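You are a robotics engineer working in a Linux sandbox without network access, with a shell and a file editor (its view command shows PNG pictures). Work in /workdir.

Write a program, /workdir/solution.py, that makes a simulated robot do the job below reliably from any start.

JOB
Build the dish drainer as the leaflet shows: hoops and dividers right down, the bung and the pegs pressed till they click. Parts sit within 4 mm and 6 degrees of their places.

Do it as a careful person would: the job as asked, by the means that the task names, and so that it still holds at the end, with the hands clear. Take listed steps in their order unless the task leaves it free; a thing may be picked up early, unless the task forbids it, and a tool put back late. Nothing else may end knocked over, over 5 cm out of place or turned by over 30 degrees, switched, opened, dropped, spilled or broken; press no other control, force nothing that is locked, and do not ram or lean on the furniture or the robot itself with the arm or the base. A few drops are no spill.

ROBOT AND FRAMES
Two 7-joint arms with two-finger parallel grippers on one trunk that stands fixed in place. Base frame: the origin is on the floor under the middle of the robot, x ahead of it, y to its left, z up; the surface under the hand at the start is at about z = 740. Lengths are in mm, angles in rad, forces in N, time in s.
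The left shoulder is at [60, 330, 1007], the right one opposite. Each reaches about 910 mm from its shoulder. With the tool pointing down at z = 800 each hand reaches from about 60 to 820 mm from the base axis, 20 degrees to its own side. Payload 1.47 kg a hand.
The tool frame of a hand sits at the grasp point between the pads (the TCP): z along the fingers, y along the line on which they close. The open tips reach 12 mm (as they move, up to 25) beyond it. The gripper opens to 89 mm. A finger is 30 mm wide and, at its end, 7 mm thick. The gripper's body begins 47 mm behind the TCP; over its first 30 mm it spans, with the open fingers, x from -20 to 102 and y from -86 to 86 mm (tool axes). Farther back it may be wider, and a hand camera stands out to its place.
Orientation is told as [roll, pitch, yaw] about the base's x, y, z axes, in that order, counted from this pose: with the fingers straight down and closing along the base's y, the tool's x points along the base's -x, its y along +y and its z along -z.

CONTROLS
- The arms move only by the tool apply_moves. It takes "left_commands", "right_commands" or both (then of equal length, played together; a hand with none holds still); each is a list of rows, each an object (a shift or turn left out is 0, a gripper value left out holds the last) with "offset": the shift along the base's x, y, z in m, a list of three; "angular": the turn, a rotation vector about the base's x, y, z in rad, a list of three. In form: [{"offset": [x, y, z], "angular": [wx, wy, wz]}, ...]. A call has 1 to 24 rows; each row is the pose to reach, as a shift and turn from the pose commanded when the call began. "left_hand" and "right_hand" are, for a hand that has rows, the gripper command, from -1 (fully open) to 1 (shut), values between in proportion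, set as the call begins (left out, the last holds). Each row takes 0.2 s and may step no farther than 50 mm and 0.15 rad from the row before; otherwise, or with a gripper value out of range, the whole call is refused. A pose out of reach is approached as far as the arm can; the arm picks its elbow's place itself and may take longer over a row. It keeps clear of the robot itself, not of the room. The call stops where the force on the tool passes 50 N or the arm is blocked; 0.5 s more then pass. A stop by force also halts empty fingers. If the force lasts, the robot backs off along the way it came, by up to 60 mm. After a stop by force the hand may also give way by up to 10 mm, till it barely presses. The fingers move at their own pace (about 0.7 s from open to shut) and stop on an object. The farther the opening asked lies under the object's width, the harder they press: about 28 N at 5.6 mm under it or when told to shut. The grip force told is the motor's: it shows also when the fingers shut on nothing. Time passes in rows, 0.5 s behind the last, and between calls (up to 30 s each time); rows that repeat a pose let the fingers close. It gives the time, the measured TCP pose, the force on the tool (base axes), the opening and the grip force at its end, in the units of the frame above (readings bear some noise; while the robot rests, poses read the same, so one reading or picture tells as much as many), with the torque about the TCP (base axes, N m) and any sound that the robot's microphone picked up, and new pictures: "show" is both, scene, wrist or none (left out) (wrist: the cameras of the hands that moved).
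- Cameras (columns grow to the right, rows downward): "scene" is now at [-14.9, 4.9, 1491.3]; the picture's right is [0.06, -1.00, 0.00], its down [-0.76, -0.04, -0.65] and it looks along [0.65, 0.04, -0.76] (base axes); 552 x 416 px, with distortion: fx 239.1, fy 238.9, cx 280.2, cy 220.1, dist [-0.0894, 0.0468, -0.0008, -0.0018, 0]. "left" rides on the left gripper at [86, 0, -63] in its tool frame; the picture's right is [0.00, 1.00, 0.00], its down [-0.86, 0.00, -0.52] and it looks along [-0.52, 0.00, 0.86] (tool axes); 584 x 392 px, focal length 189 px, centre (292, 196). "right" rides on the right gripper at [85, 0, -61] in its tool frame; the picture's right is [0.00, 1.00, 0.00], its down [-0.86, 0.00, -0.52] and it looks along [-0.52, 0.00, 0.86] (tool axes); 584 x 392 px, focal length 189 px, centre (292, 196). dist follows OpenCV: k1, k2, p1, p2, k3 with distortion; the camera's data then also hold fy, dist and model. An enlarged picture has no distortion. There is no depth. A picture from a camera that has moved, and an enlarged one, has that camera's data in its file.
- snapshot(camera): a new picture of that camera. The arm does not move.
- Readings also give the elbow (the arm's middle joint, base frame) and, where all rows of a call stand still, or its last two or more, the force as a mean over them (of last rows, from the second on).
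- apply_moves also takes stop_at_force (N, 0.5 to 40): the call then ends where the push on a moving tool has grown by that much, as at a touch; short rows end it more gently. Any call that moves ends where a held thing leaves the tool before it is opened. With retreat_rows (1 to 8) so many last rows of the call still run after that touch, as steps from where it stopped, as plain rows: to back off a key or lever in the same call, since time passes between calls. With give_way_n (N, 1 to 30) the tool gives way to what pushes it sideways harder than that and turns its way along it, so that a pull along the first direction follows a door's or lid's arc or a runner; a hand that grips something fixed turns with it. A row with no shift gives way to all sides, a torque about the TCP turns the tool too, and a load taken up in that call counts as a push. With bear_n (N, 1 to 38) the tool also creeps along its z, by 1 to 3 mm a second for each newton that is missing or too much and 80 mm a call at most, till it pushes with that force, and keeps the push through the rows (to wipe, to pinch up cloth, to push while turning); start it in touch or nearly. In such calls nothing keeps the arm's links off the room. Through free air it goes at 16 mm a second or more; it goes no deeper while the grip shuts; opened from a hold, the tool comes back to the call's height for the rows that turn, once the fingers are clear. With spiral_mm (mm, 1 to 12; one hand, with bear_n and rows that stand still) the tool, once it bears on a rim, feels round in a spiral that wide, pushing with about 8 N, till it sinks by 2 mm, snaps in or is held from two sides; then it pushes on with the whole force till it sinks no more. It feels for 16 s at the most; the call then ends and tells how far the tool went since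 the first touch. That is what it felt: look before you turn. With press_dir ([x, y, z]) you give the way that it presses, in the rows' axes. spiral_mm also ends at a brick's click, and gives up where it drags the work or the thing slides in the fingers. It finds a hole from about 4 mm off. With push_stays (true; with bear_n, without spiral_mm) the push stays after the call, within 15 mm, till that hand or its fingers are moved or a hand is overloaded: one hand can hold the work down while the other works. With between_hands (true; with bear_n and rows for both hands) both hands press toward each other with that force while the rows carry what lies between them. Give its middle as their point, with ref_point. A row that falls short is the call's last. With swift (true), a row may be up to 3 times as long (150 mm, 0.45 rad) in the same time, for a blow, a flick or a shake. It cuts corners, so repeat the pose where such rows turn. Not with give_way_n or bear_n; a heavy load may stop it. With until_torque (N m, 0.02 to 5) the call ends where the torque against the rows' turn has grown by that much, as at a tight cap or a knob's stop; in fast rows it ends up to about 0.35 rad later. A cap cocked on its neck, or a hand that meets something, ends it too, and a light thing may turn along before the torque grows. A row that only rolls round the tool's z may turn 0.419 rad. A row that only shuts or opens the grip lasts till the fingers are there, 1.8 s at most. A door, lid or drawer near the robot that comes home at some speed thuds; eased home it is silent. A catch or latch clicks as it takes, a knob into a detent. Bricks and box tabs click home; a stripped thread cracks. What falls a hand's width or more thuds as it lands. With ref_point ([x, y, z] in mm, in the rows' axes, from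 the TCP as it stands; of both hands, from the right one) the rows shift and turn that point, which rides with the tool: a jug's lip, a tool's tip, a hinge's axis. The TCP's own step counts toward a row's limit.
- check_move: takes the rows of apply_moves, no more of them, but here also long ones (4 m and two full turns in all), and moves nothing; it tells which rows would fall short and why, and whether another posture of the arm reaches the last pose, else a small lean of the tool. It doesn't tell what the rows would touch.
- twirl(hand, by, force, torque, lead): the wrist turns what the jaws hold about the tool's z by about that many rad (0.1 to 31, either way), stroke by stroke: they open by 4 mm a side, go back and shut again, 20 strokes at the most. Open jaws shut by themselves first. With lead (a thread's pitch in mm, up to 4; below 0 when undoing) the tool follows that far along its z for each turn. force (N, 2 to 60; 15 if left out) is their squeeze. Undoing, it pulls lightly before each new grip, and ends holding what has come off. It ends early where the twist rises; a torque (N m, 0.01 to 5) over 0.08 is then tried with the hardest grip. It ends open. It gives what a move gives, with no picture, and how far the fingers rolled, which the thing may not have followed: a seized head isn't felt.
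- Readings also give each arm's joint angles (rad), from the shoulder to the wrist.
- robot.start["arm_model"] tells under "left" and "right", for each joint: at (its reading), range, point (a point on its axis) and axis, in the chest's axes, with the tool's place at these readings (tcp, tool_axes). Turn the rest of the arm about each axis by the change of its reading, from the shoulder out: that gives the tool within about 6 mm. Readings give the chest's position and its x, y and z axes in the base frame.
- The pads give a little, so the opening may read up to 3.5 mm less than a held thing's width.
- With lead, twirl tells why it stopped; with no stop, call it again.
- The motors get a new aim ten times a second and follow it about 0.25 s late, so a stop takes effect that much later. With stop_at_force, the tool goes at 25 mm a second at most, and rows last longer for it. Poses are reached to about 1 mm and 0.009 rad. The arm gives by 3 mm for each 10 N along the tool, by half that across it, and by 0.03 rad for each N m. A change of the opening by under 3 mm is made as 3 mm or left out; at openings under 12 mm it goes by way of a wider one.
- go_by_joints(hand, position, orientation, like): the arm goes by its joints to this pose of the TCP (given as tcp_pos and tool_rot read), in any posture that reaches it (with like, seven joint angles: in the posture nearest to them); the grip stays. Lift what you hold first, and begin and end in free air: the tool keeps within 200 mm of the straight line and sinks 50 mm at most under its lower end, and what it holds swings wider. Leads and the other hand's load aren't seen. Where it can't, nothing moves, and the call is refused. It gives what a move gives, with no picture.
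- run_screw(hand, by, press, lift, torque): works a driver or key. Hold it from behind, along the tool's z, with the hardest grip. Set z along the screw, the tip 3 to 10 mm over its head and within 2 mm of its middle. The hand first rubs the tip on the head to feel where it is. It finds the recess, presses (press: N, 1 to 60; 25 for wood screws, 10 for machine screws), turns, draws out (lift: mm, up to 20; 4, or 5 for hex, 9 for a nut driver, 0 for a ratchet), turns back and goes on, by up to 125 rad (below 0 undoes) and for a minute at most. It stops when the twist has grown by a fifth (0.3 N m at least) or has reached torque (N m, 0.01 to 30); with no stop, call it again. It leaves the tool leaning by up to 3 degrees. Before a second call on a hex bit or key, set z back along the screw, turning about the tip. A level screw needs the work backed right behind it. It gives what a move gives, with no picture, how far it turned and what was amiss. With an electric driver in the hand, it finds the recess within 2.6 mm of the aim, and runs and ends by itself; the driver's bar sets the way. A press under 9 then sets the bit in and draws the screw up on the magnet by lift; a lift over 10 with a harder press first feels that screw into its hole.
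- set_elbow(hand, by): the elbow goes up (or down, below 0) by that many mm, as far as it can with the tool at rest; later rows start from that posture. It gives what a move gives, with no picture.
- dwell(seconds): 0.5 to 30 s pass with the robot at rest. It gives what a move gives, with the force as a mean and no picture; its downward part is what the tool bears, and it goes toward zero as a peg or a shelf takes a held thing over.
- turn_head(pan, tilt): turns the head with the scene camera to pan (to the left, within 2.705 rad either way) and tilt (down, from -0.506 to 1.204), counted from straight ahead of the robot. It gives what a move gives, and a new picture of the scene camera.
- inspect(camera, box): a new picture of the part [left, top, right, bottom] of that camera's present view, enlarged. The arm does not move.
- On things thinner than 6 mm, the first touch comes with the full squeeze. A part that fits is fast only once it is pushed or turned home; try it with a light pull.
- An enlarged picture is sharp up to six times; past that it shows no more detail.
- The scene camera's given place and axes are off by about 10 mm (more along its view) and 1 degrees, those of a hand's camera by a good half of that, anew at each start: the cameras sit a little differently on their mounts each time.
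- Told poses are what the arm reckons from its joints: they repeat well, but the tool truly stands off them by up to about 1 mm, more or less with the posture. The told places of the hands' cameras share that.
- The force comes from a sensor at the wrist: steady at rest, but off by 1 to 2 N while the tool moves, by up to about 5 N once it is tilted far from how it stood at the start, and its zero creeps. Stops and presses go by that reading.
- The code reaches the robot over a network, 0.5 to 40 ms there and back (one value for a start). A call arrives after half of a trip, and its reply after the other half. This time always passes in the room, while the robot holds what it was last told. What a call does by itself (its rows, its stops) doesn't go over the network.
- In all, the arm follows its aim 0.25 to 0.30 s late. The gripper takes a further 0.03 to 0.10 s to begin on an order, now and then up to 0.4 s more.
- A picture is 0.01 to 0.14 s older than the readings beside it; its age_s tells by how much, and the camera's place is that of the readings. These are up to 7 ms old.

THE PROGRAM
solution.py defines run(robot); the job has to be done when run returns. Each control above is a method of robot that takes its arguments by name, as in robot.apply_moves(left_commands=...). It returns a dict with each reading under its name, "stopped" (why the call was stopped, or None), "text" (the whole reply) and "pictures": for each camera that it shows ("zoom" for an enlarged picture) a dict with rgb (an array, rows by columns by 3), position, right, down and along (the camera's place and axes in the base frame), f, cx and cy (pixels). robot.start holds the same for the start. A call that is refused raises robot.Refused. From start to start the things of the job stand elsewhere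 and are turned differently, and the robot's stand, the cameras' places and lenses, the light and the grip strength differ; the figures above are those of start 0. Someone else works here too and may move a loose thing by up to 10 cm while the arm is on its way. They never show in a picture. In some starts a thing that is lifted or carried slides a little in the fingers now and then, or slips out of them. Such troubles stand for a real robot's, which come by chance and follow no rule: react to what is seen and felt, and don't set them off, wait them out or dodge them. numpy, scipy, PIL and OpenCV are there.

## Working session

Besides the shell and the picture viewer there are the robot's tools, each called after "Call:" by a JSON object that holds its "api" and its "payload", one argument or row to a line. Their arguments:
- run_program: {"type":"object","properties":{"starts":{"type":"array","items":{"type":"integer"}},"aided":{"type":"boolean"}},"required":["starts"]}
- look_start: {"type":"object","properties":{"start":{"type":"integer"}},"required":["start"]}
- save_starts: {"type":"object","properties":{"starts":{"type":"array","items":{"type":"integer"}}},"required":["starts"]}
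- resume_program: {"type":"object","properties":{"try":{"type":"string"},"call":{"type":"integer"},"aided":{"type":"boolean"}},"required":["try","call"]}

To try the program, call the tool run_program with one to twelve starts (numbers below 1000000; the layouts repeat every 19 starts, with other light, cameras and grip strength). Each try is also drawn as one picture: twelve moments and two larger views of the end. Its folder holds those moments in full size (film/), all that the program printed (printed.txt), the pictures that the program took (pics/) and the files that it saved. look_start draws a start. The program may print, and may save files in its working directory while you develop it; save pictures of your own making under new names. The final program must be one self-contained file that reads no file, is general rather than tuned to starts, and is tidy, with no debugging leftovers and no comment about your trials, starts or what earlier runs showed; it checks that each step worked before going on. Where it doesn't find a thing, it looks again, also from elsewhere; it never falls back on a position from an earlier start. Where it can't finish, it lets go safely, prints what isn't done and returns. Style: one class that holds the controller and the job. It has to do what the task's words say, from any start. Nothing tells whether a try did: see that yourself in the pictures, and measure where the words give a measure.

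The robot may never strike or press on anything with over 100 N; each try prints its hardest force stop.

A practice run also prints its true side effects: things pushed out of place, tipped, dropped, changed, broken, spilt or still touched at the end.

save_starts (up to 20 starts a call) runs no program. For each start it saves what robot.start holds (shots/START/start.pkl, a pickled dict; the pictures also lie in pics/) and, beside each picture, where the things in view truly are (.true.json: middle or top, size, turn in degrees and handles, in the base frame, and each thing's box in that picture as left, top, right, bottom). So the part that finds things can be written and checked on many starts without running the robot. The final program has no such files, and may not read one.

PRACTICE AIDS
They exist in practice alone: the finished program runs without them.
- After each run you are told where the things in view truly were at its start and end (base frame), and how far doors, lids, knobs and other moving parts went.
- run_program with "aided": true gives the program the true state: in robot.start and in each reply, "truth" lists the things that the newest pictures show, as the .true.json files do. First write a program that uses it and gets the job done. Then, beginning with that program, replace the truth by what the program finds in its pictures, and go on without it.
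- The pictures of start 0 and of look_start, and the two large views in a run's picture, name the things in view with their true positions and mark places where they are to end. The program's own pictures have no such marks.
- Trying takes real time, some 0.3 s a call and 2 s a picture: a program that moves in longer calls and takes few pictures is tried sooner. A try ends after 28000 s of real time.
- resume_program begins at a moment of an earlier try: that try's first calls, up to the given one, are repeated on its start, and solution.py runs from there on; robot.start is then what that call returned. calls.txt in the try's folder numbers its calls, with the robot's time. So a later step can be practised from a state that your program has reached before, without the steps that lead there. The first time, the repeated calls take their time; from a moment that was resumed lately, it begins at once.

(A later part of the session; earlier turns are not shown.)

```bash
cd /workdir/dev && sed -n 480,790p src/c_job.py
```

```text
        middle = middle - 40 * unit((middle - shoulder(camera)) * (1, 1, 0))
        views = [self.look_from(camera, middle + 145 * Z, heading, tilt, self.base_points())
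                 for heading, tilt in ((-1.7, 0), (0, 0), (1.7, 0), (0, 0.5))]
        self.park(camera)
        return views

    # ------------------------------------------------------------ the loose parts

    def find_parts(self, view, kind):
        """Adds the parts of a kind that stand upright on the board to the loose ones."""
        form = SHAPES[kind]
        maps = {kind: colour_map(view, kind, self.things())}
        level = self.board_level() + form.middle[2]
        solid = cv2.erode(maps[kind], np.ones((2, 2))) > 0.75
        spots = onto_level(view, np.argwhere(solid)[::3, ::-1] + 0.5, level)
        offsets = spots - self.base.pose[:3, 3]
        spots = spots[(abs(offsets[:, 0]) < 290) & (abs(offsets[:, 1]) < 570)]
        size = 0.08 * norm(WORK_MIDDLE - view.pose[:3, 3])
        cells, counts = np.unique(np.floor(spots[:, :2] / size), axis=0, return_counts=True)
        cells = cells[np.argsort(-counts)[:min(24, (counts > 8).sum())]]
        attitudes = [np.eye(4)] if form.round else [turn(Z * angle) for angle in np.radians(np.arange(0, 180, 7.5))]
        group = [thing(kind, shift(-form.middle))]
        results = [result for cell in cells
                   for result in search(view, maps, group, attitudes, np.r_[(cell + 0.5) * size, level], size / 2 + 25)]
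        tried = []
        for _, pose in sorted(results, key=lambda result: -result[0]):
            if not self.missing(kind) or len(tried) > 14:
                break
            near = tried + [middle_of(part) for part in self.things() if part.kind == kind]
            if any(norm(pose[:3, 3] - spot) < 14 for spot in near):
                continue
            tried.append(pose[:3, 3])
            part = thing(kind, pose @ group[0].pose)
            sightings = fit([view], [part], [resting_freedom(part)], self.things() + stand_under(part))
            print("  cand", kind, round(_, 2), middle_of(part).round(1), round(support(sightings, part), 2))  # DEV
            if support(sightings, part) > 0.65:
                self.loose.append(part)

    def note_fixtures(self):
        """The stands under the hoops and dividers, the board, and the leaflet behind it."""
        if self.missing("hoop"):
            raise RuntimeError("not all hoops are to be seen")

        def along(points):
            x, y, _ = points[points[:, 1].argmax()] - points[points[:, 1].argmin()]
            return turn(Z * np.arctan2(-x, y))

        feet = np.array([part.pose[:3, 3] for part in self.loose if part.kind == "hoop"])
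        in_line = [part.pose[:3, 3] + 170 * along(feet)[:3, 0] for part in self.loose if part.kind == "peg"]
        board = shift(feet.mean(0)) @ along(np.vstack([feet, *in_line])) @ shift(-70, -291, -BOARD_HEIGHT)
        self.ground = [thing("board", board), thing("table", board)]
        self.fixtures = [stand for part in self.loose for stand in stand_under(part)]
        self.fixtures.append(thing("leaflet", board @ shift(185 * X) @ turn(Y * 0.37)))

    def still_there(self, view, part):
        twin = thing(part.kind, part.pose, part.stray)
        sightings = fit([view], [twin], [resting_freedom(twin)], without(self.things(), part), 5.0)
        return support(sightings, twin) > 0.55 and norm(middle_of(twin) - middle_of(part)) < 8

    def traces_of(self, view, kind):
        """Places over the table where the view shows a kind's colour and no known thing accounts for it."""
        spots = patches(view, colour_map(view, kind, self.things()), self.board_level() + 20)
        table = self.ground[1]
        local = apply(inverse(table.pose), spots)[:, :2]
        return list(spots[((local > table.shape.boxes[0, 0, :2]) & (local < table.shape.boxes[0, 1, :2])).all(1)])

    def make_out(self, hand, kind, spot):
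        """Looks at a spot from four sides, and returns the part that lies there in whatever way, or None."""
        around = spot + corners(box(65, 65, (-20, 40)))
        place = np.r_[spot[:2], self.board_level() + 165]
        views = [self.look_from(hand, place, heading, 0.0, around) for heading in (0.0, -1.9, 1.9)]
        self.park(hand)
        views.append(self.look("scene", around))
        form = SHAPES[kind]
        poses = likely_poses(views, [colour_map(view, kind, self.things()) for view in views], form, spot)
        poses += [pose @ shift(form.middle) @ turn(X * np.pi) @ shift(-form.middle) for pose in poses]
        part = thing(kind, poses[0], stray=True)
        freedoms = [freedom([part], None, (10, 10, 10, 0.3, 0.3, 0.3)),
                    freedom(views[-1:], None, (2, 2, 2, 1e-4, 1e-4, 1e-4))]
        sightings = best_fit(views, [part], freedoms, self.things(), [pose @ inverse(poses[0]) for pose in poses])
        self.trace("stray", sightings, expected=spot)  # DEV
        return part if support(sightings, part) > 0.55 else None

    def locate(self, overview, kind):
        """Searches for a missing part: where its colour shows, where it was last, and then all over the table."""
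        self.trace("locate")  # DEV
        last = self.last_seen.get(kind, WORK_MIDDLE)
        sweep = [apply(self.ground[0].pose, np.array([x, y, 30.0])) for x in (-170, 70) for y in range(-440, 441, 220)]
        spots = sorted(self.traces_of(overview, kind), key=lambda spot: norm(spot - last))[:3] + [last]
        visited, tried = [], []
        for spot in spots + sorted(sweep, key=lambda spot: norm(spot - last)):
            spot = np.r_[spot[:2], self.board_level() + 20]
            if any(norm(spot - other) < 60 for other in visited):
                continue
            visited.append(spot)
            hand = min(SIDE, key=lambda hand: norm(spot - shoulder(hand)))
            self.fingers(hand, 89)
            view = self.look_from(hand, spot + 145 * Z, 0.0, 0.0, spot + corners(box(130, 130, 1)))
            traces = [each for each in self.traces_of(view, kind) if all(norm(each - other) > 40 for other in tried)]
            tried += traces[:1]
            part = self.make_out(hand, kind, traces[0]) if traces else None
            if part:
                self.loose.append(part)
                return True
        return False

    def survey(self):
        """Finds the base and the loose parts, with the arms out of the way."""
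        self.park(*SIDE)
        view = self.overview()
        self.find_base(view)
        if self.fixtures:
            for part in [part for part in self.loose if not self.still_there(view, part)]:
                self.forget(part)
        else:
            self.loose = []
            for kind in ("peg", "divider", "hoop"):
                self.find_parts(view, kind)
            self.note_fixtures()
            for kind in ("caddy", "bung"):
                self.find_parts(view, kind)
        for kind in HANDLING:
            while self.missing(kind) and not self.held:
                if not self.locate(view, kind):
                    break

    # ------------------------------------------------------------ planning

    def shunned(self, poses):
        """An extra cost for tool poses like those of grasps that have failed."""
        return np.array([sum(50 * (norm((pose - failed)[:3, 3]) < 10 and norm(turn_between(failed, pose)) < 0.25)
                             for failed in self.failed_grasps) for pose in poses])

    def setting_costs(self, hand, part, target, tilt):
        """The tool's poses for setting a part at the target each way round, and their costs."""
        way = HANDLING[part.kind]
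        poses = [target @ each @ grasp_pose(part.kind, tilt) for each in like_turns(part.kind)]
        points = bulk_of(without(self.things(), part))
        return poses, end_costs(hand, poses, way.hover, way.width + 11, points, target[2, 3]) + 40 * abs(tilt)

    def plan_direct(self, part, target):
        """The easiest hand and grasp to take an upright part and set it at the target; None if there is none."""
        way, best = HANDLING[part.kind], None
        points = bulk_of(without(self.things(), part))
        gap = way.width + (34 if part.kind == "caddy" else 20)
        for tilt, hand in product(TILTS, SIDE):
            cost = 0.004 * norm(part.pose[:3, 3] - shoulder(hand))
            if part.pose[2, 2] < 0.85 or best and cost + 40 * abs(tilt) > best.cost:
                continue
            grasps = [each @ grasp_pose(part.kind, tilt) for each in like_turns(part.kind)]
            picks = [part.pose @ grasp for grasp in grasps]
            taking = end_costs(hand, picks, way.lift, way.width + 20, points, foot_level(part) + 1.5)
            taking += self.shunned(picks) + [0 if slant(pose) < STEEPEST + 0.15 else np.inf for pose in picks]
            if np.isinf(taking).all():
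                continue
            sets, setting = self.setting_costs(hand, part, target, tilt)
            wrist = [joint_angles(hand, poses)[0][:, 6] for poses in (picks, sets)]
            costs = cost + taking[:, None] + setting + abs(wrist[0][:, None] - wrist[1])
            if costs.min() < (best.cost if best else np.inf):
                best = Item(cost=costs.min(), hand=hand, part=part, pinch=way.pinch, gap=gap, overlap=5.0, up=Z,
                            lift=way.lift, grasp=grasps[costs.min(1).argmin()], then=None)
                best.tilt = tilt  # DEV
        return best

    def takings(self, part):
        """All ways in which a hand can pick up a part that lies anyhow, the best first."""
        near = [each for each in self.things() if norm(middle_of(each) - middle_of(part)) < 420]
        around, found = without(near, part) + self.ground, []
        for hold in PINCHES[part.kind]:
            gap = min(hold.width + 13, 89)
            fingers = np.r_[skin(gripper_boxes(gap)[:4], 5.0), skin(gripper_boxes(hold.width)[:2], 5.0)]
            body = skin(gripper_boxes(gap)[4:], 10.0)
            for attitude in approaches(part, hold):
                for overlap in (12.0, 7.0, 4.5, 2.0):
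                    pose = shift(1.5 * Z) @ part.pose @ grasp_at(hold, attitude, overlap)
                    if room_among(around, apply(pose, fingers)) > 0.5:
                        break
                else:
                    continue
                for grasp in (grasp_at(hold, attitude, overlap) @ turn(Z * angle) for angle in (0, np.pi)):
                    pose = part.pose @ grasp
                    room = min([room_among(around, apply(shift(Z * rise) @ pose, points))
                                for rise, points in ((0, body), (15, fingers), (25, body), (35, fingers), (50, body))]
                               + [clearance(grasp, gripper_boxes(gap)[6:], part.shape.skin)])
                    cost = 40 * slant(pose) + 60 / overlap + 60 / max(room, 0.1) + self.shunned([pose])[0]
                    found += [Item(cost=cost + reach_costs(hand, [pose], 45)[0], hand=hand, part=part, pinch=hold,
                                   gap=gap, overlap=overlap, up=part.pose[2, :3], lift=45, grasp=grasp)
                              for hand in SIDE if room > 1.5]
        return sorted((each for each in found if np.isfinite(each.cost)), key=lambda each: each.cost)

    def meeting_pose(self, taking, grasp, setting):
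        """The part's pose in the air at which the one hand can hand it to the other; None if there is none."""
        middle = shift(self.free_spot(taking.part) + 150 * Z)
        poses = middle @ ATTITUDES @ shift(-taking.part.shape.middle)
        sides = [(taking.hand, taking.grasp, shift(Z * taking.lift) @ taking.part.pose @ taking.grasp),
                 (OTHER[taking.hand], grasp, shift(Z * 100) @ setting)]
        merits = np.zeros(len(poses))
        for hand, local, _ in sides:
            pointing = (poses @ local)[:, :3, 2]
            inward = -SIDE[hand] * pointing[:, 1]
            fit_for_it = (inward > 0.42) & (pointing[:, 2] < -0.1)
            poses, merits = poses[fit_for_it], (merits + np.minimum(inward, 0.65) - pointing[:, 2] / 2)[fit_for_it]
        for hand, local, _ in sides:
            ease = np.minimum(*(joint_angles(hand, poses @ local @ shift(-Z * back))[1] for back in (0, 140)))
            poses, merits = poses[ease > 0.1], (merits + np.minimum(ease, 0.5))[ease > 0.1]
        points = bulk_of(without(self.things(), taking.part))
        for pose in poses[np.argsort(-merits)[:10]]:
            if all(clearance(pose @ local, gripper_boxes(60), points) > 20
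                   and joint_angles(hand, glide(hand, pose @ local, end))[1].min() > -0.05
                   for hand, local, end in sides):
                return pose
        return None

    def plan_handover(self, part, target, takings):
        """One hand picks the part up, and the other takes it over by its top; None if that can't be done."""
        way, options = HANDLING[part.kind], []
        turns = like_turns(part.kind)[::3 if part.shape.round else 1]
        for hand in SIDE:
            settings = [(tilt, *self.setting_costs(OTHER[hand], part, target, tilt)) for tilt in TILTS]
            for taking in [each for each in takings if each.hand == hand][:40]:
                giver = apply(taking.grasp, skin(gripper_boxes(taking.gap), 10.0))
                for (tilt, sets, costs), each in product(settings, turns):
                    if np.isfinite(costs.min()):
                        grasp = each @ grasp_pose(part.kind, tilt)
                        room = min(clearance(grasp @ shift(-Z * back), gripper_boxes(way.width + 18), giver)
                                   for back in (0, 25))
                        if room > 6:
                            options.append((taking.cost + costs.min() + 200 / room, taking, grasp, sets[costs.argmin()]))
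        for cost, taking, grasp, setting in sorted(options, key=lambda option: option[0])[:300]:
            meeting = self.meeting_pose(taking, grasp, setting)
            if meeting is not None:
                return Item(**dict(vars(taking), cost=cost, then=lambda: self.hand_over(meeting, grasp)))
        return None

    def resting_pose(self, hand, part, grasp, gap):
        """The most useful pose in which a part held so can be laid on the bare table, and its cost."""
        solid = np.concatenate(part.shape.solids)
        points, spot = bulk_of(without(self.things(), part)), self.free_spot(part)
        ups = [min((apply(each, rest) for each in like_turns(part.kind)), key=lambda up: up @ grasp[:3, 2])
               for rest in RESTS[part.kind]]
        for rank, up in enumerate(ups + [-grasp[:3, 2]]):
            attitude = turn(swing(up, Z)) @ shift(-part.shape.middle)
            place = shift(spot - Z * apply(attitude, solid)[:, 2].min())
            poses = [place @ turn(Z * angle) @ attitude for angle in np.arange(24) * np.pi / 12]
            if slant(poses[0] @ grasp) < STEEPEST + 0.1:
                floor = spot[2] - 4 if rank < len(ups) else -np.inf
                costs = end_costs(hand, [pose @ grasp for pose in poses], 45, gap, points, floor)
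                costs += [norm(turn_between(part.pose, pose)) for pose in poses]
                if np.isfinite(costs.min()):
                    return poses[costs.argmin()], costs.min() + 200 * rank
        return None, np.inf

    def plan_move(self, takings):
        """A hand picks the part up and lays it where, and as, it is easier to get at."""
        plans = [Item(**dict(vars(taking), then=self.lay_down)) for taking in takings[:150]]
        for plan in plans:
            plan.cost += self.resting_pose(plan.hand, plan.part, plan.grasp, plan.gap)[1]
        return min((plan for plan in plans if np.isfinite(plan.cost)), key=lambda plan: plan.cost, default=None)

    def ranked_seats(self, kind):
        """The open seats, those farthest from the loose parts first."""
        places = [part.pose[1, 3] for part in self.loose if part.kind == kind]
        store = shoulder("left" if np.mean(places) > self.base.pose[1, 3] else "right")
        return sorted(self.open_seats(kind), key=lambda seat: -norm(self.seat_pose(seat)[:3, 3] - store))

    def choose(self, kind):
        """The next seat and the plan that most easily fills it. Stray parts come first, as they may be in the way."""
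        parts = [part for part in self.loose if part.kind == kind]
        if not parts:
            raise RuntimeError(f"no loose {kind} is to be seen")
        seats_left = [(seat, self.seat_pose(seat)) for seat in self.ranked_seats(kind)]
        for group in [[part] for part in parts if part.stray] + [[part for part in parts if not part.stray]]:
            for seat, target in seats_left:
                plans = [plan for plan in (self.plan_direct(part, target) for part in group) if plan]
                if plans:
                    return seat, min(plans, key=lambda plan: plan.cost + 0.04 * norm((plan.part.pose - target)[:3, 3]))
            for part in group:
                takings = self.takings(part)
                for seat, target in seats_left:
                    plan = self.plan_handover(part, target, takings)
                    if plan:
                        return seat, plan
                plan = self.plan_move(takings)
                if plan:
                    return None, plan
        raise RuntimeError(f"no hand can get at a {kind}")

    def setting_pose(self, seat):
        """The easiest way round for the held part in its seat."""
        hand, part, way = self.held.hand, self.held.part, HANDLING[self.held.part.kind]
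        targets = [self.seat_pose(seat) @ each for each in like_turns(part.kind)]
        poses = [target @ inverse(self.held.in_hand) for target in targets]
        points, floor = bulk_of(self.things()), targets[0][2, 3]
        costs = end_costs(hand, poses, way.hover, way.width + 11, points, floor, strict=False)
        costs += abs(joint_angles(hand, poses)[0][:, 6] - joint_angles(hand, self.tool(hand))[0][0, 6])
        if np.isinf(costs).all():
            self.held.seat = None
            raise RuntimeError(f"the {part.kind} can't be set as it is held")
        return targets[costs.argmin()]

    # ------------------------------------------------------------ taking a part and letting it go

    def two_views(self, hand, near, wide, margin=15.0):
        """Views by the hand's camera and the scene camera, and the play between the two."""
        views = [self.look(hand, near, margin), self.look("scene", wide, margin)]
        play = 0.7 + 0.01 * max(0.0, norm(near.mean(0) - self.base.pose[:3, 3]) - 150)
        return views, freedom(views[1:], None, (play, play, play, 1e-4, 1e-4, 1e-4))

    def grip(self, hand, part, hold):
        """Closes the fingers on a part. Returns how it is held, or None if they missed it."""
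        self.fingers(hand, 0)
```

```bash
cd /workdir/dev && sed -n 790,1080p src/c_job.py; cat devtail.py; cat build.py
```

```text
        self.fingers(hand, 0)
        self.trace("grip", hand=hand)  # DEV
        if abs(self.gap(hand) + 1 - hold.width) > 2.4:
            return None
        in_hand = squared_up(hold, inverse(self.tool(hand)) @ part.pose)
        return Item(hand=hand, part=part, pinch=hold, in_hand=in_hand, seat=None, tries=0)

    def pick(self, plan):
        hand, part = plan.hand, plan.part

        def over(height):
            return part.pose @ shift(plan.up * height) @ plan.grasp

        self.fingers(hand, plan.gap)
        self.approach(hand, over(plan.lift))
        views, play = self.two_views(hand, bulk_of([part]), bulk_of([part]))
        expected = middle_of(part)  # DEV
        sightings = fit(views, [part], [resting_freedom(part), play], self.things())
        self.trace("look", sightings, expected=expected)  # DEV
        if support(sightings, part, views[0]) < 0.5:
            self.forget(part)
            raise RuntimeError(f"the {part.kind} is not where it was")
        self.move(hand, over(plan.lift - 12))
        if plan.overlap >= 5:
            reached = self.feel(hand, over(0), 5.0) < 3
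        else:
            # A flat part is taken just over the surface; the fingertips stand out farther as they close.
            reached = self.feel(hand, over(-5), 4.0) < 4.5 + plan.overlap
            self.move(hand, shift(Z * (finger_reach(plan.pinch.width) - finger_reach(plan.gap))) @ self.tool(hand))
        self.held = self.grip(hand, part, plan.pinch) if reached else None
        self.forget(part)
        rise = part.pose[:3, :3] @ plan.up * plan.lift
        if not self.held or self.feel(hand, shift(rise) @ self.tool(hand), 15.0) > 15:
            self.failed_grasps.append(over(0))
            self.let_go(hand, plan.gap, rise)
            raise RuntimeError(f"the fingers can't take the {part.kind} this way")

    def let_go(self, hand, gap, rise):
        self.held = None
        self.fingers(hand, gap)
        self.move(hand, within_reach(hand, shift(rise) @ self.tool(hand)))

    def lay_down(self):
        """Lays the held part on the bare table."""
        hand, part, gap = self.held.hand, self.held.part, min(self.held.pinch.width + 13, 89)
        grasp = inverse(self.held.in_hand)
        self.park(OTHER[hand])
        pose = self.resting_pose(hand, part, grasp, gap)[0]
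        if pose is None:
            raise RuntimeError(f"there is no place to lay the {part.kind} down")
        self.travel(hand, shift(30 * Z) @ pose @ grasp)
        self.feel(hand, shift(-8 * Z) @ pose @ grasp, 4.0)
        self.trace("laid", hand=hand)  # DEV
        self.let_go(hand, gap, 45 * Z)
        self.forget(part)

    def measure_held(self, views, freedoms, marks, roll):
        """Finds how the held part, which may have slid in the fingers, now lies in them."""
        hand, part = self.held.hand, self.held.part
        pads = self.tool(hand) @ shift(apply(self.held.in_hand, self.held.pinch.point))
        freedoms = [freedom([part], pads, (3, 0.4, 3, roll, 0.03, min(roll, 0.012)))] + freedoms
        slides = [shift(x, 0, z) @ turn(Y * angle) for x, z, angle in product((0, -8, 8), (0, 8), (0, -0.12, 0.12))]
        best_fit(views, [part], freedoms[:1], self.things(), [pads @ slide @ inverse(pads) for slide in slides])
        sightings = fit(views, [part] + marks, freedoms, self.things(), 2.5)
        self.trace("aim", sightings, freedoms=freedoms[1:], miss=inverse(pads) @ part.pose @ inverse(self.held.in_hand) @ inverse(self.tool(hand)) @ pads)  # DEV
        if support(sightings, part) < 0.55:
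            raise RuntimeError(f"the {part.kind} is not where it was gripped")
        self.held.in_hand = inverse(self.tool(hand)) @ part.pose

    def hand_over(self, meeting, grasp):
        """Brings the held part to the meeting pose, where the other hand takes it with that grasp."""
        giver, part, way = self.held, self.held.part, HANDLING[self.held.part.kind]
        hand = OTHER[giver.hand]
        self.travel(giver.hand, meeting @ inverse(giver.in_hand))
        self.fingers(hand, way.width + 18)
        self.swing_over(hand, part.pose @ grasp @ shift(-140 * Z))
        self.move(hand, part.pose @ grasp @ shift(-140 * Z))
        try:
            self.move(hand, part.pose @ grasp @ shift(-50 * Z))
            views, play = self.two_views(hand, bulk_of([part]), bulk_of([part]), 25.0)
            self.measure_held(views, [play], [], 0.08)
            self.move(hand, part.pose @ grasp @ shift(-35 * Z))
            taker = self.feel(hand, part.pose @ grasp, 5.0) < 3 and self.grip(hand, part, way.pinch)
            if not taker:
                raise RuntimeError(f"the {hand} hand can't take the {part.kind} over")
            self.held, hand = taker, giver.hand
        finally:
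            holding = giver.pinch if hand == giver.hand else way.pinch
            self.fingers(hand, min(holding.width + 13, 89))
            self.move(hand, self.tool(hand) @ shift(-140 * Z))
            self.park(hand)

    # ------------------------------------------------------------ setting a part

    def aim(self, seat):
        """Measures the seat and the held part in the same pictures."""
        hand, part, way = self.held.hand, self.held.part, HANDLING[self.held.part.kind]
        spot = apply(self.seat_pose(seat), corners(box(45, 45, (0, 15))) + Z * (way.entry - 15))
        carriers = self.fitted("caddy") if part.kind == "divider" else []
        own = bulk_of([part] + carriers)
        views, play = self.two_views(hand, np.r_[own, spot], np.r_[own, self.base_points()], 22.0)
        freedoms, others = [self.base_freedom(2.0), play], self.things() + [part]
        fit(views, self.base_marks(), freedoms, others, 6.0)
        for caddy in carriers:
            pocket = next(self.seat_pose(each) for each in self.seats if each.part is caddy)
            caddy.pose = nearest_seating(pocket, caddy)
            freedoms.append(seated_freedom(caddy))
            nudges = [caddy.pose @ shift(y * Y) @ inverse(caddy.pose) for y in (0, -1.2, 1.2)]
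            best_fit(views, carriers, freedoms[-1:], others, nudges, 1.5)
        self.measure_held(views, freedoms, self.base_marks() + carriers, {"hoop": 0.04, "caddy": 1e-4}.get(part.kind, 0.012))

    def tool_over(self, seat, height):
        """The tool's pose that holds the part in line with its seat, that high above it."""
        return nearest_seating(self.seat_pose(seat), self.held.part) @ shift(Z * height) @ inverse(self.held.in_hand)

    def height_over(self, seat, part):
        return apply(inverse(self.seat_pose(seat)), part.pose[:3, 3])[2]

    def line_up(self, seat):
        """Brings the part's foot just over the mouth of its seat."""
        hand, part, entry = self.held.hand, self.held.part, HANDLING[self.held.part.kind].entry
        self.move(hand, self.tool_over(seat, entry + 2))
        for _ in range(2):
            miss = (self.seat_pose(seat)[:3, 3] - part.pose[:3, 3]) * (1, 1, 0)
            self.trace("line", miss=shift(miss))  # DEV
            if norm(miss) < 0.7:
                break
            self.command(hand, [{"offset": (miss / 1000).tolist()}])

    def bear(self, hand, force, **options):
        """Presses straight down with a force, giving way to the sides unless told otherwise."""
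        self.command(hand, [STILL] * 8, bear_n=force, press_dir=[0.0, 0.0, -1.0], **(options or {"give_way_n": 2.0}))
        self.trace("press", hand=hand)  # DEV

    def press(self, hand, limit, depth):
        """Pushes straight down ever harder, till a click, a force limit or a depth is reached, and eases off.

        The arm bends under the load. Each step makes up for that, or the part would be pushed askew and jam.
        """
        start, rest, aim = self.tool(hand), self.force(hand), np.zeros(6)
        for step in range(16, -1, -1):
            load = self.force(hand) - rest
            at = np.r_[(self.tool(hand) - start)[:3, 3], turn_between(start, self.tool(hand))]
            done = self.clicked or load[2] > limit or at[2] < -depth or not step
            if done:
                change = at - aim
            elif load[2] < 6:
                change = np.r_[-2.5 * Z, 0 * Z]
            else:
                bend = aim - at + np.r_[load[:2] / 5, np.zeros(4)]
                change = at * (0.5, 0.5, 1, 0, 0, 0) + bend * (1 + min(5 / load[2], 0.6)) - aim
            aim += change
            shares = np.linspace(0, 1, int(norm(change) / 10) + 2)[1:]
            stopped = self.command(hand, [{"offset": (change[:3] * share / 1000).tolist(),
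                                           "angular": (change[3:] * share).tolist()} for share in shares])
            self.trace("press", hand=hand, miss=shift(aim[:3]) @ turn(turn_between(start, self.tool(hand))))  # DEV
            if done or stopped:
                return

    def sink(self, seat):
        """Presses the held part lightly for as long as it sinks."""
        hand, part = self.held.hand, self.held.part
        for _ in range(4):
            before = self.height_over(seat, part)
            self.bear(hand, 11.0)
            height = self.height_over(seat, part)
            if before - height < 0.7 or height < HANDLING[part.kind].engaged and self.force(hand)[2] > 7:
                break
        self.bear(hand, 2.0)

    def insert(self, seat):
        hand, part, way = self.held.hand, self.held.part, HANDLING[self.held.part.kind]
        self.clicked = False
        for attempt in range(3):
            self.aim(seat)
            self.line_up(seat)
            self.feel(hand, shift(-Z * (self.height_over(seat, part) + 2.5)) @ self.tool(hand), 5.0)
            self.trace("down", hand=hand, height=self.height_over(seat, part))  # DEV
            if attempt and self.height_over(seat, part) > way.entry - 4:
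                self.bear(hand, 12.0, spiral_mm=3.0)
            if not way.clicks or self.height_over(seat, part) > way.engaged:
                self.sink(seat)
            height = self.height_over(seat, part)
            self.trace("down", hand=hand, height=height)  # DEV
            if height < way.engaged:
                if way.clicks and not self.clicked:
                    self.press(hand, 36.0, height + 3)
                return
            self.feel(hand, shift(Z * (way.hover - height)) @ self.tool(hand), 15.0)
        raise RuntimeError(f"the {part.kind} doesn't go into its place")

    def stands_proud(self, hand, seat, part):
        """How far the part, now let go, stands over its seat."""
        own = bulk_of([part])
        views, play = self.two_views(hand, own, np.r_[own, self.base_points()])
        part.pose = nearest_seating(self.seat_pose(seat), part)
        freedoms = [seated_freedom(part), self.base_freedom(2.0), play]
        nudges = [shift(Z * height) for height in range(0, int(HANDLING[part.kind].engaged) + 1, 6)]
        sightings = best_fit(views, [part] + self.base_marks(), freedoms, self.things(), nudges)
        error = inverse(nearest_seating(self.seat_pose(seat), part)) @ part.pose
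        self.trace("check", sightings, miss=error)  # DEV
        if support(sightings, part) < 0.5 or norm(error[:2, 3]) > 3.5 or norm(turn_between(np.eye(4), error)) > 0.15:
            raise RuntimeError(f"the {part.kind} doesn't sit in its place")
        return error[2, 3]

    def thumb(self, hand, part, proud):
        """Presses on the part's top with the shut fingertips."""
        top, points = apply(part.pose, Z * part.shape.height), bulk_of(self.things())
        poses = [tool_pose(top + 4 * Z, heading, tilt) @ shift(-Z * finger_reach(0))
                 for tilt in TILTS[:6] for heading in np.arange(24) * np.pi / 12]
        costs = end_costs(hand, poses, 20, 0, points, top[2] - 10)
        costs += [40 * slant(pose) + 2 * norm(turn_between(self.tool(hand), pose)) for pose in poses]
        if np.isinf(costs).all():
            raise RuntimeError(f"the fingertips can't get at the {part.kind}")
        self.fingers(hand, 0)
        self.travel(hand, shift(Z * 20) @ poses[costs.argmin()])
        self.feel(hand, shift(-Z * (10 + proud)) @ poses[costs.argmin()], 5.0)
        self.press(hand, 40.0 if HANDLING[part.kind].clicks else 12.0, proud + 3)
        self.move(hand, shift(Z * 25) @ self.tool(hand))
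        self.fingers(hand, 40)

    def finish(self, hand, seat, part):
        """Checks the part that was let go, and presses it again if it isn't home."""
        for attempt in range(4):
            proud = self.stands_proud(hand, seat, part)
            if self.clicked or proud < (2.5 if not HANDLING[part.kind].clicks else 1.2 if attempt else -np.inf):
                if part.kind != "caddy":
                    part.pose = nearest_seating(self.seat_pose(seat), part)
                seat.part = part
                return
            if attempt < 3:
                self.thumb(hand, part, proud)
        raise RuntimeError(f"the {part.kind} doesn't go right down")

    def mount(self, kind):
        """Brings one part of a kind from where it lies into its place."""
        if not self.held:
            seat, plan = self.choose(kind)
            self.trace("plan", plan=plan)  # DEV
            self.pick(plan)
            if plan.then:
                plan.then()
            if not self.held:
                raise RuntimeError(f"the {kind} had to be laid down for a better grip")
            self.held.seat = seat
        hand, part, seat, way = self.held.hand, self.held.part, self.held.seat, HANDLING[kind]
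        if not self.base_in_place(self.look("scene", self.base_points()), least=0):
            raise RuntimeError("the base is not where it was")
        self.travel(hand, self.setting_pose(seat) @ shift(Z * way.hover) @ inverse(self.held.in_hand))
        self.insert(seat)
        self.let_go(hand, way.width + 11, way.lift * Z)
        self.forget(part)
        self.finish(hand, seat, part)

    def work(self):
        """Looks how things stand and does all that is left."""
        if self.held:
            self.held.tries += 1
            if self.held.tries > 2 or not self.held.seat:
                self.lay_down()
        if not self.calibrated:
            self.park(*SIDE)
            self.find_base(self.overview())
            self.calibrate()
        self.survey()
        self.trace("survey")  # DEV
        for kind in HANDLING:
            while self.open_seats(kind):
                self.mount(kind)
        self.park(*SIDE)

    def build(self):
        for _ in range(SETBACKS):
            try:
                self.work()
                print("The drainer is built.")
                return
            except (RuntimeError, self.robot.Refused) as trouble:
                print(f"Setback: {trouble}.")
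        print("Not done:", ", ".join(seat.kind for seat in self.seats if not seat.part))


def run(robot):
    DrainerJob(robot).build()


# ================================================================ development only
import pickle, time, traceback, copy
np.set_printoptions(precision=1, suppress=True, linewidth=200)
RESUME=None; STOP_AFTER=None
def overlay(sightings):
    ims=[]
    views=[]
    for s in sightings:
        if not among(s.view,views): views.append(s.view)
    for v in views:
        im=np.ascontiguousarray((np.clip(v.image/1.15,0,1)**0.8*255).astype('u1')[...,::-1])
        for s in sightings:
            if s.view is not v: continue
            P,N=outline(v,[apply(s.part.pose,q) for q in s.part.shape.solids],5)
            for u in project(v,P): cv2.circle(im,(int(np.clip(u[0],-9,9999)),int(np.clip(u[1],-9,9999))),0,(255,128,0),-1)
            if len(s.edges):
                e,n=misfit(s)[:2]
                for u,g in zip(s.edges,abs(e)<.3+2.5*n): cv2.circle(im,(int(u[0]),int(u[1])),1,(0,255,0) if g else (0,0,255),-1)
        ims.append(im)
    h=max(i.shape[0] for i in ims)
    return np.hstack([np.pad(i,((0,h-i.shape[0]),(0,0),(0,0))) for i in ims])
class Tap:
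    def __init__(s,robot): s.r=robot; s.start=robot.start; s.Refused=robot.Refused; s.log=[('start',{},s.pack(robot.start))]; s.n=0; s.dir="."; s.verbose=0
    def pack(s,r):
        r=dict(r); r['pictures']={k:dict(p,rgb=cv2.imencode('.png',p['rgb'])[1]) for k,p in (r.get('pictures') or {}).items()}; return r
    def __getattr__(s,name):
        def call(**k):
            r=getattr(s.r,name)(**k); s.n+=1; s.log.append((name,k,s.pack(r)))
            if name not in('inspect','snapshot'):
                if r.get('heard') and 'snap' not in str(r['heard']): print('  HEARD',s.n,r['heard'])
                if r['stopped'] and 'as much as was asked' not in r['stopped']: print('  STOP',s.n,r['stopped'][:150])
            return r
        return call
LINES=[]
def trace(self,tag,sightings=None,**k):
    n=getattr(self.robot,'n',0); out=[f'{n} t{self.reading["time_s"]:.0f} {tag}']
    if sightings:
        cv2.imwrite(f'{getattr(self.robot,"dir",".")}/v{n:03d}_{tag}.jpg',overlay(sightings))
        out.append(' '.join(f'{s.view.camera[0]}:{s.part.kind[:3]} {agreeing(s)}/{s.shown}' for s in sightings if s.part is sightings[0].part or s.part.kind in('base','caddy')))
    if 'expected' in k: p=sightings[0].part; out.append(f'at {middle_of(p)} d {middle_of(p)-k["expected"]} up {(p.pose[:3,2]*100).round()}'+(f' foot {foot_level(p):.1f}' if p.stray else ''))
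    if 'freedoms' in k: out+= [f'{f.moved[:3]}{np.degrees(f.moved[3:])}' if f.frame is not None else f'{f.moved[:3]}' for f in k['freedoms']]
    if 'miss' in k: out.append(f'miss {k["miss"][:3,3]} {np.degrees(turn_between(np.eye(4),k["miss"]))}')
    if 'height' in k: out.append(f'h {k["height"]:.1f}')
    if 'plan' in k:
        p=k['plan']; q=joint_angles(p.hand,[p.part.pose@p.grasp])[0]
        out.append(f'{p.part.kind} {p.hand} tilt {np.degrees(slant(p.part.pose@p.grasp)):.0f} cost {p.cost:.0f} q4 {q[0,3]:.2f} q7 {q[0,6]:.1f}'+(f' {p.then.__name__} pinch {p.pinch.point} w {p.pinch.width} overlap {p.overlap}' if p.then else ''))
    if 'hand' in k:
        h=k['hand']
        out.append(f'p {self.tool(h)[:3,3]} F {self.force(h)} gap {self.gap(h)} g {self.reading[h+"_gripper_force"]} {self.reading.get("heard") or ""}')
    if tag=='survey':
        out.append(f'base {self.base.pose[:3,3]} {np.degrees(np.arctan2(*self.base.pose[1::-1,0])):.1f}')
        out.append(' '.join(f'{p.kind[:3]}{middle_of(p).round().astype(int)}' for p in self.loose if p.kind in('bung','caddy') or p.pose[2,2]<.95)+f' n{len(self.loose)}')
    if tag in('survey','plan','locate'):
        pickle.dump({k:v for k,v in self.__dict__.items() if k not in('robot',)},open(f'{getattr(self.robot,"dir",".")}/state{n:03d}.pkl','wb'))
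    LINES.append(' '.join(out))
    if getattr(self.robot,'verbose',0): print(LINES[-1])
DrainerJob.trace=trace
_print=print
def print(*a):
    t=' '.join(map(str,a)); LINES.append(t)
    if not t.startswith(('  cand','plays')): _print(t)
def run(robot):
    tap=Tap(robot); t0=time.time()
    try:
        if RESUME:
            job=DrainerJob.__new__(DrainerJob); job.__dict__.update(pickle.loads(RESUME[0])); job.robot=tap
            for t in job.things(): t.shape=SHAPES[t.kind]
            job.reading=tap.dwell(seconds=0.5); RESUME[1](job)
        else:
            DrainerJob(tap).build()
    except Exception: print(traceback.format_exc()[-900:])
    print('calls',tap.n,'real',round(time.time()-t0),'cpu',round(time.process_time()))
    pickle.dump(tap.log,open('tape.pkl','wb')); open('trace.txt','w').write('\n'.join(LINES)+'\n')
import sys,re
src=''.join(open('/workdir/dev/src/'+f).read() for f in ('a_geometry.py','b_vision.py','c_job.py'))
open('/workdir/dev/sol.py','w').write(src)
if len(sys.argv)>1 and sys.argv[1]=='final':
    out=''.join(l for l in src.splitlines(True) if '# DEV' not in l)
else:
    out=src+open('/workdir/dev/devtail.py').read()+''.join(a+'\n' for a in sys.argv[1:])
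open('/workdir/solution.py','w').write(out)
```

```bash
cd /workdir && ls runs/016_start39 | head -100 | tr '\n' ' '; echo; cat dev/tr.sh; cat dev/mont.py; cat dev/replay.py; cat dev/t_aim.py; cat dev/ed.py; bash dev/tr.sh runs/016_start39 170 200 2>/dev/null | head -40
```

```text
calls.txt film film.png pics printed.txt solution.py state031.pkl state064.pkl state087.pkl state108.pkl state129.pkl state149.pkl state170.pkl state193.pkl state210.pkl state249.pkl tape.pkl trace.txt v016_calib.jpg v027_calib.jpg v028_calib.jpg v036_look.jpg v044_aim.jpg v054_check.jpg v064_check.jpg v071_look.jpg v079_aim.jpg v087_check.jpg v091_look.jpg v099_aim.jpg v108_check.jpg v112_look.jpg v120_aim.jpg v129_check.jpg v133_look.jpg v141_aim.jpg v149_check.jpg v153_look.jpg v161_aim.jpg v170_check.jpg v177_look.jpg v185_aim.jpg v193_check.jpg v199_look.jpg v215_look.jpg v223_aim.jpg v230_aim.jpg v238_aim.jpg v253_aim.jpg v261_aim.jpg v269_aim.jpg v277_check.jpg 
#!/bin/bash
# tr.sh RUN from to [width]
awk -v a=$2 -v b=$3 '($1+0>=a && $1+0<=b && $2 ~ /^t/ && $3!="calib") || (/^Setback|STOP/ && last>=a && last<=b) {print} $2 ~ /^t/ {last=$1+0}' /workdir/runs/$1*/trace.txt | sed 's/\[ */[/g; s/  */ /g; s/-0\. /0 /g; s/-0\.\]/0]/g; s/; the commanded pose.*//' | cut -c1-${4:-190}
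import sys, cv2, numpy as np
out=sys.argv[1]; cols=int(sys.argv[2]); sc=float(sys.argv[3]); fs=sys.argv[4:]
ims=[]
for f in fs:
    rot=f.endswith(':r')
    if rot: f=f[:-2]
    im=cv2.imread(f)
    if rot: im=im[::-1,::-1].copy()
    im=cv2.resize(im,None,fx=sc,fy=sc,interpolation=cv2.INTER_CUBIC if sc>1 else cv2.INTER_AREA)
    cv2.putText(im,'/'.join(f.split('/')[-3::2]),(3,12),0,0.4,(0,0,255),1)
    ims.append(im)
h=max(i.shape[0] for i in ims); w=max(i.shape[1] for i in ims)
rows=(len(ims)+cols-1)//cols
M=np.zeros((rows*h,cols*w,3),np.uint8)
for k,i in enumerate(ims):
    M[k//cols*h:k//cols*h+i.shape[0],k%cols*w:k%cols*w+i.shape[1]]=i
cv2.imwrite(out,M)
import sys,pickle,os,glob
exec(open('/workdir/solution.py').read()); 
class End(BaseException): pass
class Tape:
    Refused=type('Refused',(Exception,),{})
    def __init__(s,run,at=0):
        s.log=pickle.load(open(glob.glob(f'/workdir/runs/{run}*/tape.pkl')[0],'rb')); s.start=s.unpack(s.log[0][2]); s.n=at; s.dir='/tmp/v/r'; s.verbose=1
        os.makedirs(s.dir,exist_ok=True)
    def unpack(s,r): return dict(r,pictures={k:dict(p,rgb=cv2.imdecode(p['rgb'],1)) for k,p in r['pictures'].items()})
    def __getattr__(s,name):
        def call(**k):
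            s.n+=1
            if s.n>=len(s.log) or s.log[s.n][0]!=name or s.log[s.n][1].get('camera')!=k.get('camera'): raise End(f'tape ends/diverges at {s.n}: {name} vs {s.log[s.n][0] if s.n<len(s.log) else None}')
            return s.unpack(s.log[s.n][2])
        return call
def job_at(run,n):
    t=Tape(run,n); job=DrainerJob.__new__(DrainerJob); job.__dict__.update(pickle.load(open(glob.glob(f'/workdir/runs/{run}*/state{n:03d}.pkl')[0],'rb'))); job.robot=t
    for q in job.things(): q.shape=SHAPES[q.kind]; q.stray=getattr(q,'stray',False)
    for k,v in dict(ground=[],last_seen={},failed_grasps=[]).items(): job.__dict__.setdefault(k,v)
    return job
print=_print
if __name__=='__main__':
    try: DrainerJob(Tape(sys.argv[1])).build()
    except End as e: print(e)
# t_aim.py RUN STATE kind aimcall...: re-run aims; the grasp is taken from the tape's last grip before
exec(open('/workdir/dev/replay.py').read().split("if __name__")[0])
import re
run,kind=sys.argv[1],sys.argv[3]
j=job_at(run,int(sys.argv[2])); t=j.robot
def reading(n):
    while t.log[n][0]=='inspect': n-=1
    return t.unpack(t.log[n][2])
L=[l.split() for l in open(glob.glob(f'/workdir/runs/{run}*/trace.txt')[0])]
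g=max(int(w[0]) for w in L if len(w)>2 and w[2]=='grip' and int(w[0])<int(sys.argv[4]))
lk=max(int(w[0]) for w in L if len(w)>2 and w[2]=='look' and int(w[0])<g)
hand='left' if 'left_commands' in t.log[g][1] else 'right'
j.reading=reading(g); part=min((p for p in j.loose if p.kind==kind),key=lambda p:norm((p.pose-j.tool(hand))[:2,3]))
j.reading=reading(lk); t.n=lk-2; t.verbose=0
views,play=j.two_views(hand,bulk_of([part]),bulk_of([part])); fit(views,[part],[resting_freedom(part),play],j.things())
j.reading=reading(g); j.loose=without(j.loose,part); hold=HANDLING[kind].pinch
j.held=Item(hand=hand,part=part,pinch=hold,in_hand=squared_up(hold,inverse(j.tool(hand))@part.pose))
t.verbose=1
for n in map(int,sys.argv[4:]):
    j.reading=reading(n); t.n=n-2; part.pose=j.tool(hand)@j.held.in_hand
    seat=min(j.open_seats(kind),key=lambda s:norm((j.seat_pose(s)-part.pose)[:2,3]))
    try: j.aim(seat)
    except RuntimeError as e: print(e)
    print('   part in seat',(inverse(nearest_seating(j.seat_pose(seat),part))@part.pose)[:3,3],*[(inverse(j.base.pose)@c.pose)[:3,3] for c in j.fitted('caddy')])
def sub(f,*pairs):
    p='/workdir/dev/src/'+{'a':'a_geometry.py','b':'b_vision.py','c':'c_job.py','t':'../devtail.py'}[f]; s=open(p).read()
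    for a,b in zip(pairs[::2],pairs[1::2]):
        assert s.count(a)==1,(s.count(a),a); s=s.replace(a,b)
    open(p,'w').write(s)
def between(f,start,end,new):
    p='/workdir/dev/src/'+{'a':'a_geometry.py','b':'b_vision.py','c':'c_job.py','t':'../devtail.py'}[f]; s=open(p).read()
    assert s.count(start)==1,(s.count(start),start); a=s.index(start); b=s.index(end,a+len(start)); open(p,'w').write(s[:a]+new+s[b:])
```

```bash
cd /workdir && bash dev/tr.sh 016_start39 170 200; python3 dev/mont.py /tmp/m.png 1 1.0 runs/016_start39/v185_aim.jpg runs/016_start39/v193_check.jpg && echo ok
```

```text
170 t255 check l:hoo 146/154 l:bas 31/31 s:hoo 152/155 s:bas 131/131 miss [0.5 0.3 -0.1] [0.1 -0.2 -0.2]
170 t255 plan caddy right tilt 30 cost 37 q4 [0.93, 1.52] q7 [1.2 0.9]
177 t266 look r:cad 197/214 s:cad 129/147 at [827.7 -229.8 789.6] d [-3. 2.2 -0.8] lean [-0.8 0.7]
180 t271 grip p [823.5 -225.7 824.9] F [-0.1 0.3 -0.2] gap 55.2 g 28.2 
185 t277 aim r:cad 114/119 r:bas 2/5 s:cad 89/98 s:bas 130/130 [-0.9 -0.7 0. ][0 0 0] [-1.1 0.3 0. ] miss [-4.8 0.7 7.4] [0 -6.1 0. ]
186 t281 line miss [-0.4 0.1 0 ] [0. 0. 0.]
187 t283 down h 0.3 p [719.6 -22.4 858.6] F [-0.9 -0.3 2.5] gap 54.8 g 27.2 
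188 t285 press p [719.8 -21.4 857.6] F [-1.4 0. 11.4] gap 54.8 g 27.4 
189 t287 press p [718.5 -21.7 858.9] F [-1. 0.4 2.9] gap 54.8 g 27.7 
189 t287 down h 0.6 p [718.5 -21.7 858.9] F [-1. 0.4 2.9] gap 54.8 g 27.7 
193 t290 check r:cad 149/206 r:bas 16/16 s:cad 66/70 s:bas 130/130 miss [-0.9 -1.4 -0.3] [0 0 -0.2]
193 t290 plan divider left tilt 44 cost 68 q4 [1.73, 0.89] q7 [-2.3 -1.6]
199 t299 look l:div 39/43 s:div 79/79 at [603.3 307.9 800.3] d [1.2 1. 0 ] lean [-0.5 -0.1]
ok
```

View /tmp/m.png

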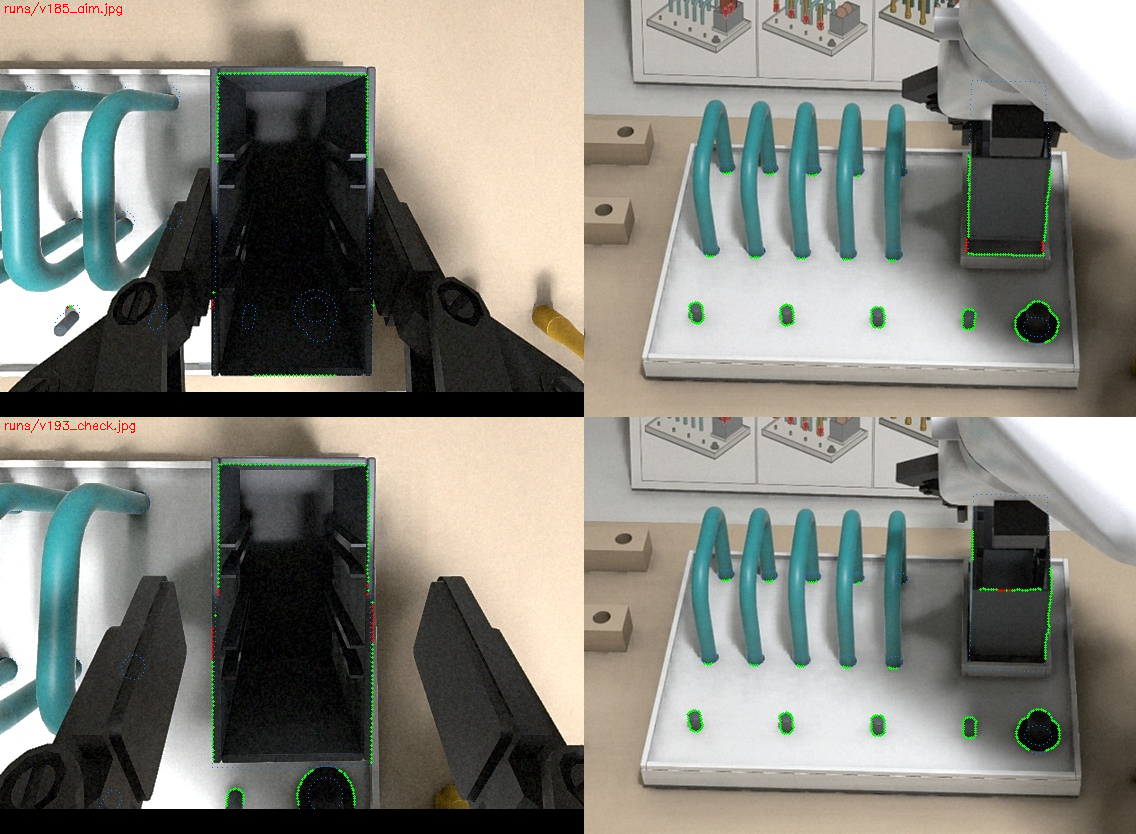

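```bash
cd /workdir && bash dev/tr.sh 016_start39 199 240; cat runs/016_start39/printed.txt | tail -40 | cut -c1-250; ls runs/ | tail -12; cat dev/t_rail.py | head -30
```

```text
199 t299 look l:div 39/43 s:div 79/79 at [603.3 307.9 800.3] d [1.2 1. 0 ] lean [-0.5 -0.1]
202 t303 grip p [602.2 325.6 858.8] F [0.2 0. -0.2] gap 4.0 g 25.7 
 STOP 205 stopped in row 4 (left hand): the held thing left the tool
Setback: the left hand was stopped: stopped in row 4 (left hand): the held thing left the tool
210 t311 survey base [678.5 77.2 774.8] -89.7 n5
210 t311 plan divider left tilt 44 cost 66 q4 [1.6, 0.9] q7 [-2.3 -1.6]
215 t317 look l:div 36/43 s:div 83/84 at [602.6 387.5 800.7] d [1.4 0.8 -0.1] lean [-0.4 -0.1]
218 t321 grip p [601.8 405.5 859.4] F [0.4 0.5 0. ] gap 4.0 g 25.3 
223 t329 aim l:div 17/19 l:bas 54/54 l:cad 123/145 s:div 100/101 s:bas 130/130 s:cad 98/112 [-0.1 2.5 -0.5][0. 0.1 0.2] [0.2 -1.3 0.9] [-0.2 -1. 0. ][0. 0 -0.5] miss [-0.1 0.1 0.3] [-0.1 0 0
224 t333 line miss [0.1 0.4 0 ] [0. 0. 0.]
225 t334 down h 68.4 p [743.3 -4.9 953.1] F [-0.1 0.6 0.3] gap 4.0 g 25.6 
226 t336 press p [743.1 -5.3 952.7] F [-1.8 1.3 10.8] gap 4.0 g 26.0 
227 t339 press p [743.2 -5.3 952.7] F [0.1 -0.2 2.6] gap 4.0 g 25.5 
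227 t339 down h 67.9 p [743.2 -5.3 952.7] F [0.1 -0.2 2.6] gap 4.0 g 25.5 
230 t340 aim l:div 16/18 l:bas 53/53 l:cad 116/139 s:div 99/101 s:bas 130/130 s:cad 115/149 [-0.3 -0.4 -0.2][0. 0. 0] [-0.3 -0.9 0.8] [1.1 1.4 0 ][0 0 -0.5] miss [-0.5 -0.1 0.4] [0.7 0. 0.4]
231 t344 line miss [-0.4 0.4 0 ] [0. 0. 0.]
232 t346 down h 68.2 p [742.1 -4.9 953.3] F [0.1 0.2 0.6] gap 4.0 g 25.5 
233 t348 press p [741.4 -4.9 952.5] F [-1.7 0.6 11.4] gap 4.0 g 25.5 
234 t350 press p [741.3 -5. 952.2] F [-1.8 0.9 11.4] gap 4.0 g 25.7 
235 t352 press p [741. -4.7 952.1] F [-0.1 0.7 2.5] gap 4.0 g 25.3 
235 t352 down h 67.0 p [741. -4.7 952.1] F [-0.1 0.7 2.5] gap 4.0 g 25.3 
238 t354 aim l:div 16/19 l:bas 53/53 l:cad 116/138 s:div 99/101 s:bas 130/130 s:cad 125/148 [0.3 0.2 0. ][0. 0. 0] [0.1 -1. 0.8] [-0.2 2.2 0. ][0 0 -0.3] miss [-0.2 0. 0.3] [0.4 -0.1 0.2]
239 t358 line miss [-0.7 -0.2 0 ] [0. 0. 0.]
240 t359 line miss [-0.7 -0.4 0 ] [0. 0. 0.]
  STOP 205 stopped in row 4 (left hand): the held thing left the tool; the commanded pose is now the measured one
Setback: the left hand was stopped: stopped in row 4 (left hand): the held thing left the tool; the commanded pose is now the measured one.
Setback: the divider slipped out of the fingers.
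Setback: the divider doesn't go into its place.
Setback: no loose divider is to be seen.
Not done: divider, peg, peg, peg, peg
calls 277 real 831 cpu 64
015_start28
016_start38
016_start39
016_start40
016_start41
016_start43
016_start44
016_start45
016_start46
017_start0
018_start39
019_start39
import sys
src=open('/workdir/dev/t_aim.py').read()
src=src.replace("t.verbose=1\n","""t.verbose=0
V=[]; old=DrainerJob.two_views
def tv(self,*a):
    r=old(self,*a); V.append(r[0]); return r
DrainerJob.two_views=tv
""")
exec(src)
c=j.fitted('caddy')[0]; ims=[]
for v in V[-1]:
  for h in (72,):
    gy,gx=np.meshgrid(np.arange(-56,56,.1),np.arange(-30,30,.1))
    im=sample(v.image,project(v,apply(c.pose,np.stack([gx,gy,0*gx+h],-1))))
    im=np.ascontiguousarray((np.clip(im,0,1)**.5*255).astype('u1')[...,::-1])
    for y in (-22,-17,-12,0,12,17,22): cv2.line(im,(560+10*y,130),(560+10*y,470),(0,255,255),1)
    ims.append(im[:600])
cv2.imwrite('/tmp/m.png',np.vstack(ims))
```

```bash
cd /workdir && python3 dev/mont.py /tmp/m.png 1 1.0 runs/016_start39/v199_look.jpg runs/016_start39/v223_aim.jpg && echo ok
```

```text
ok
```

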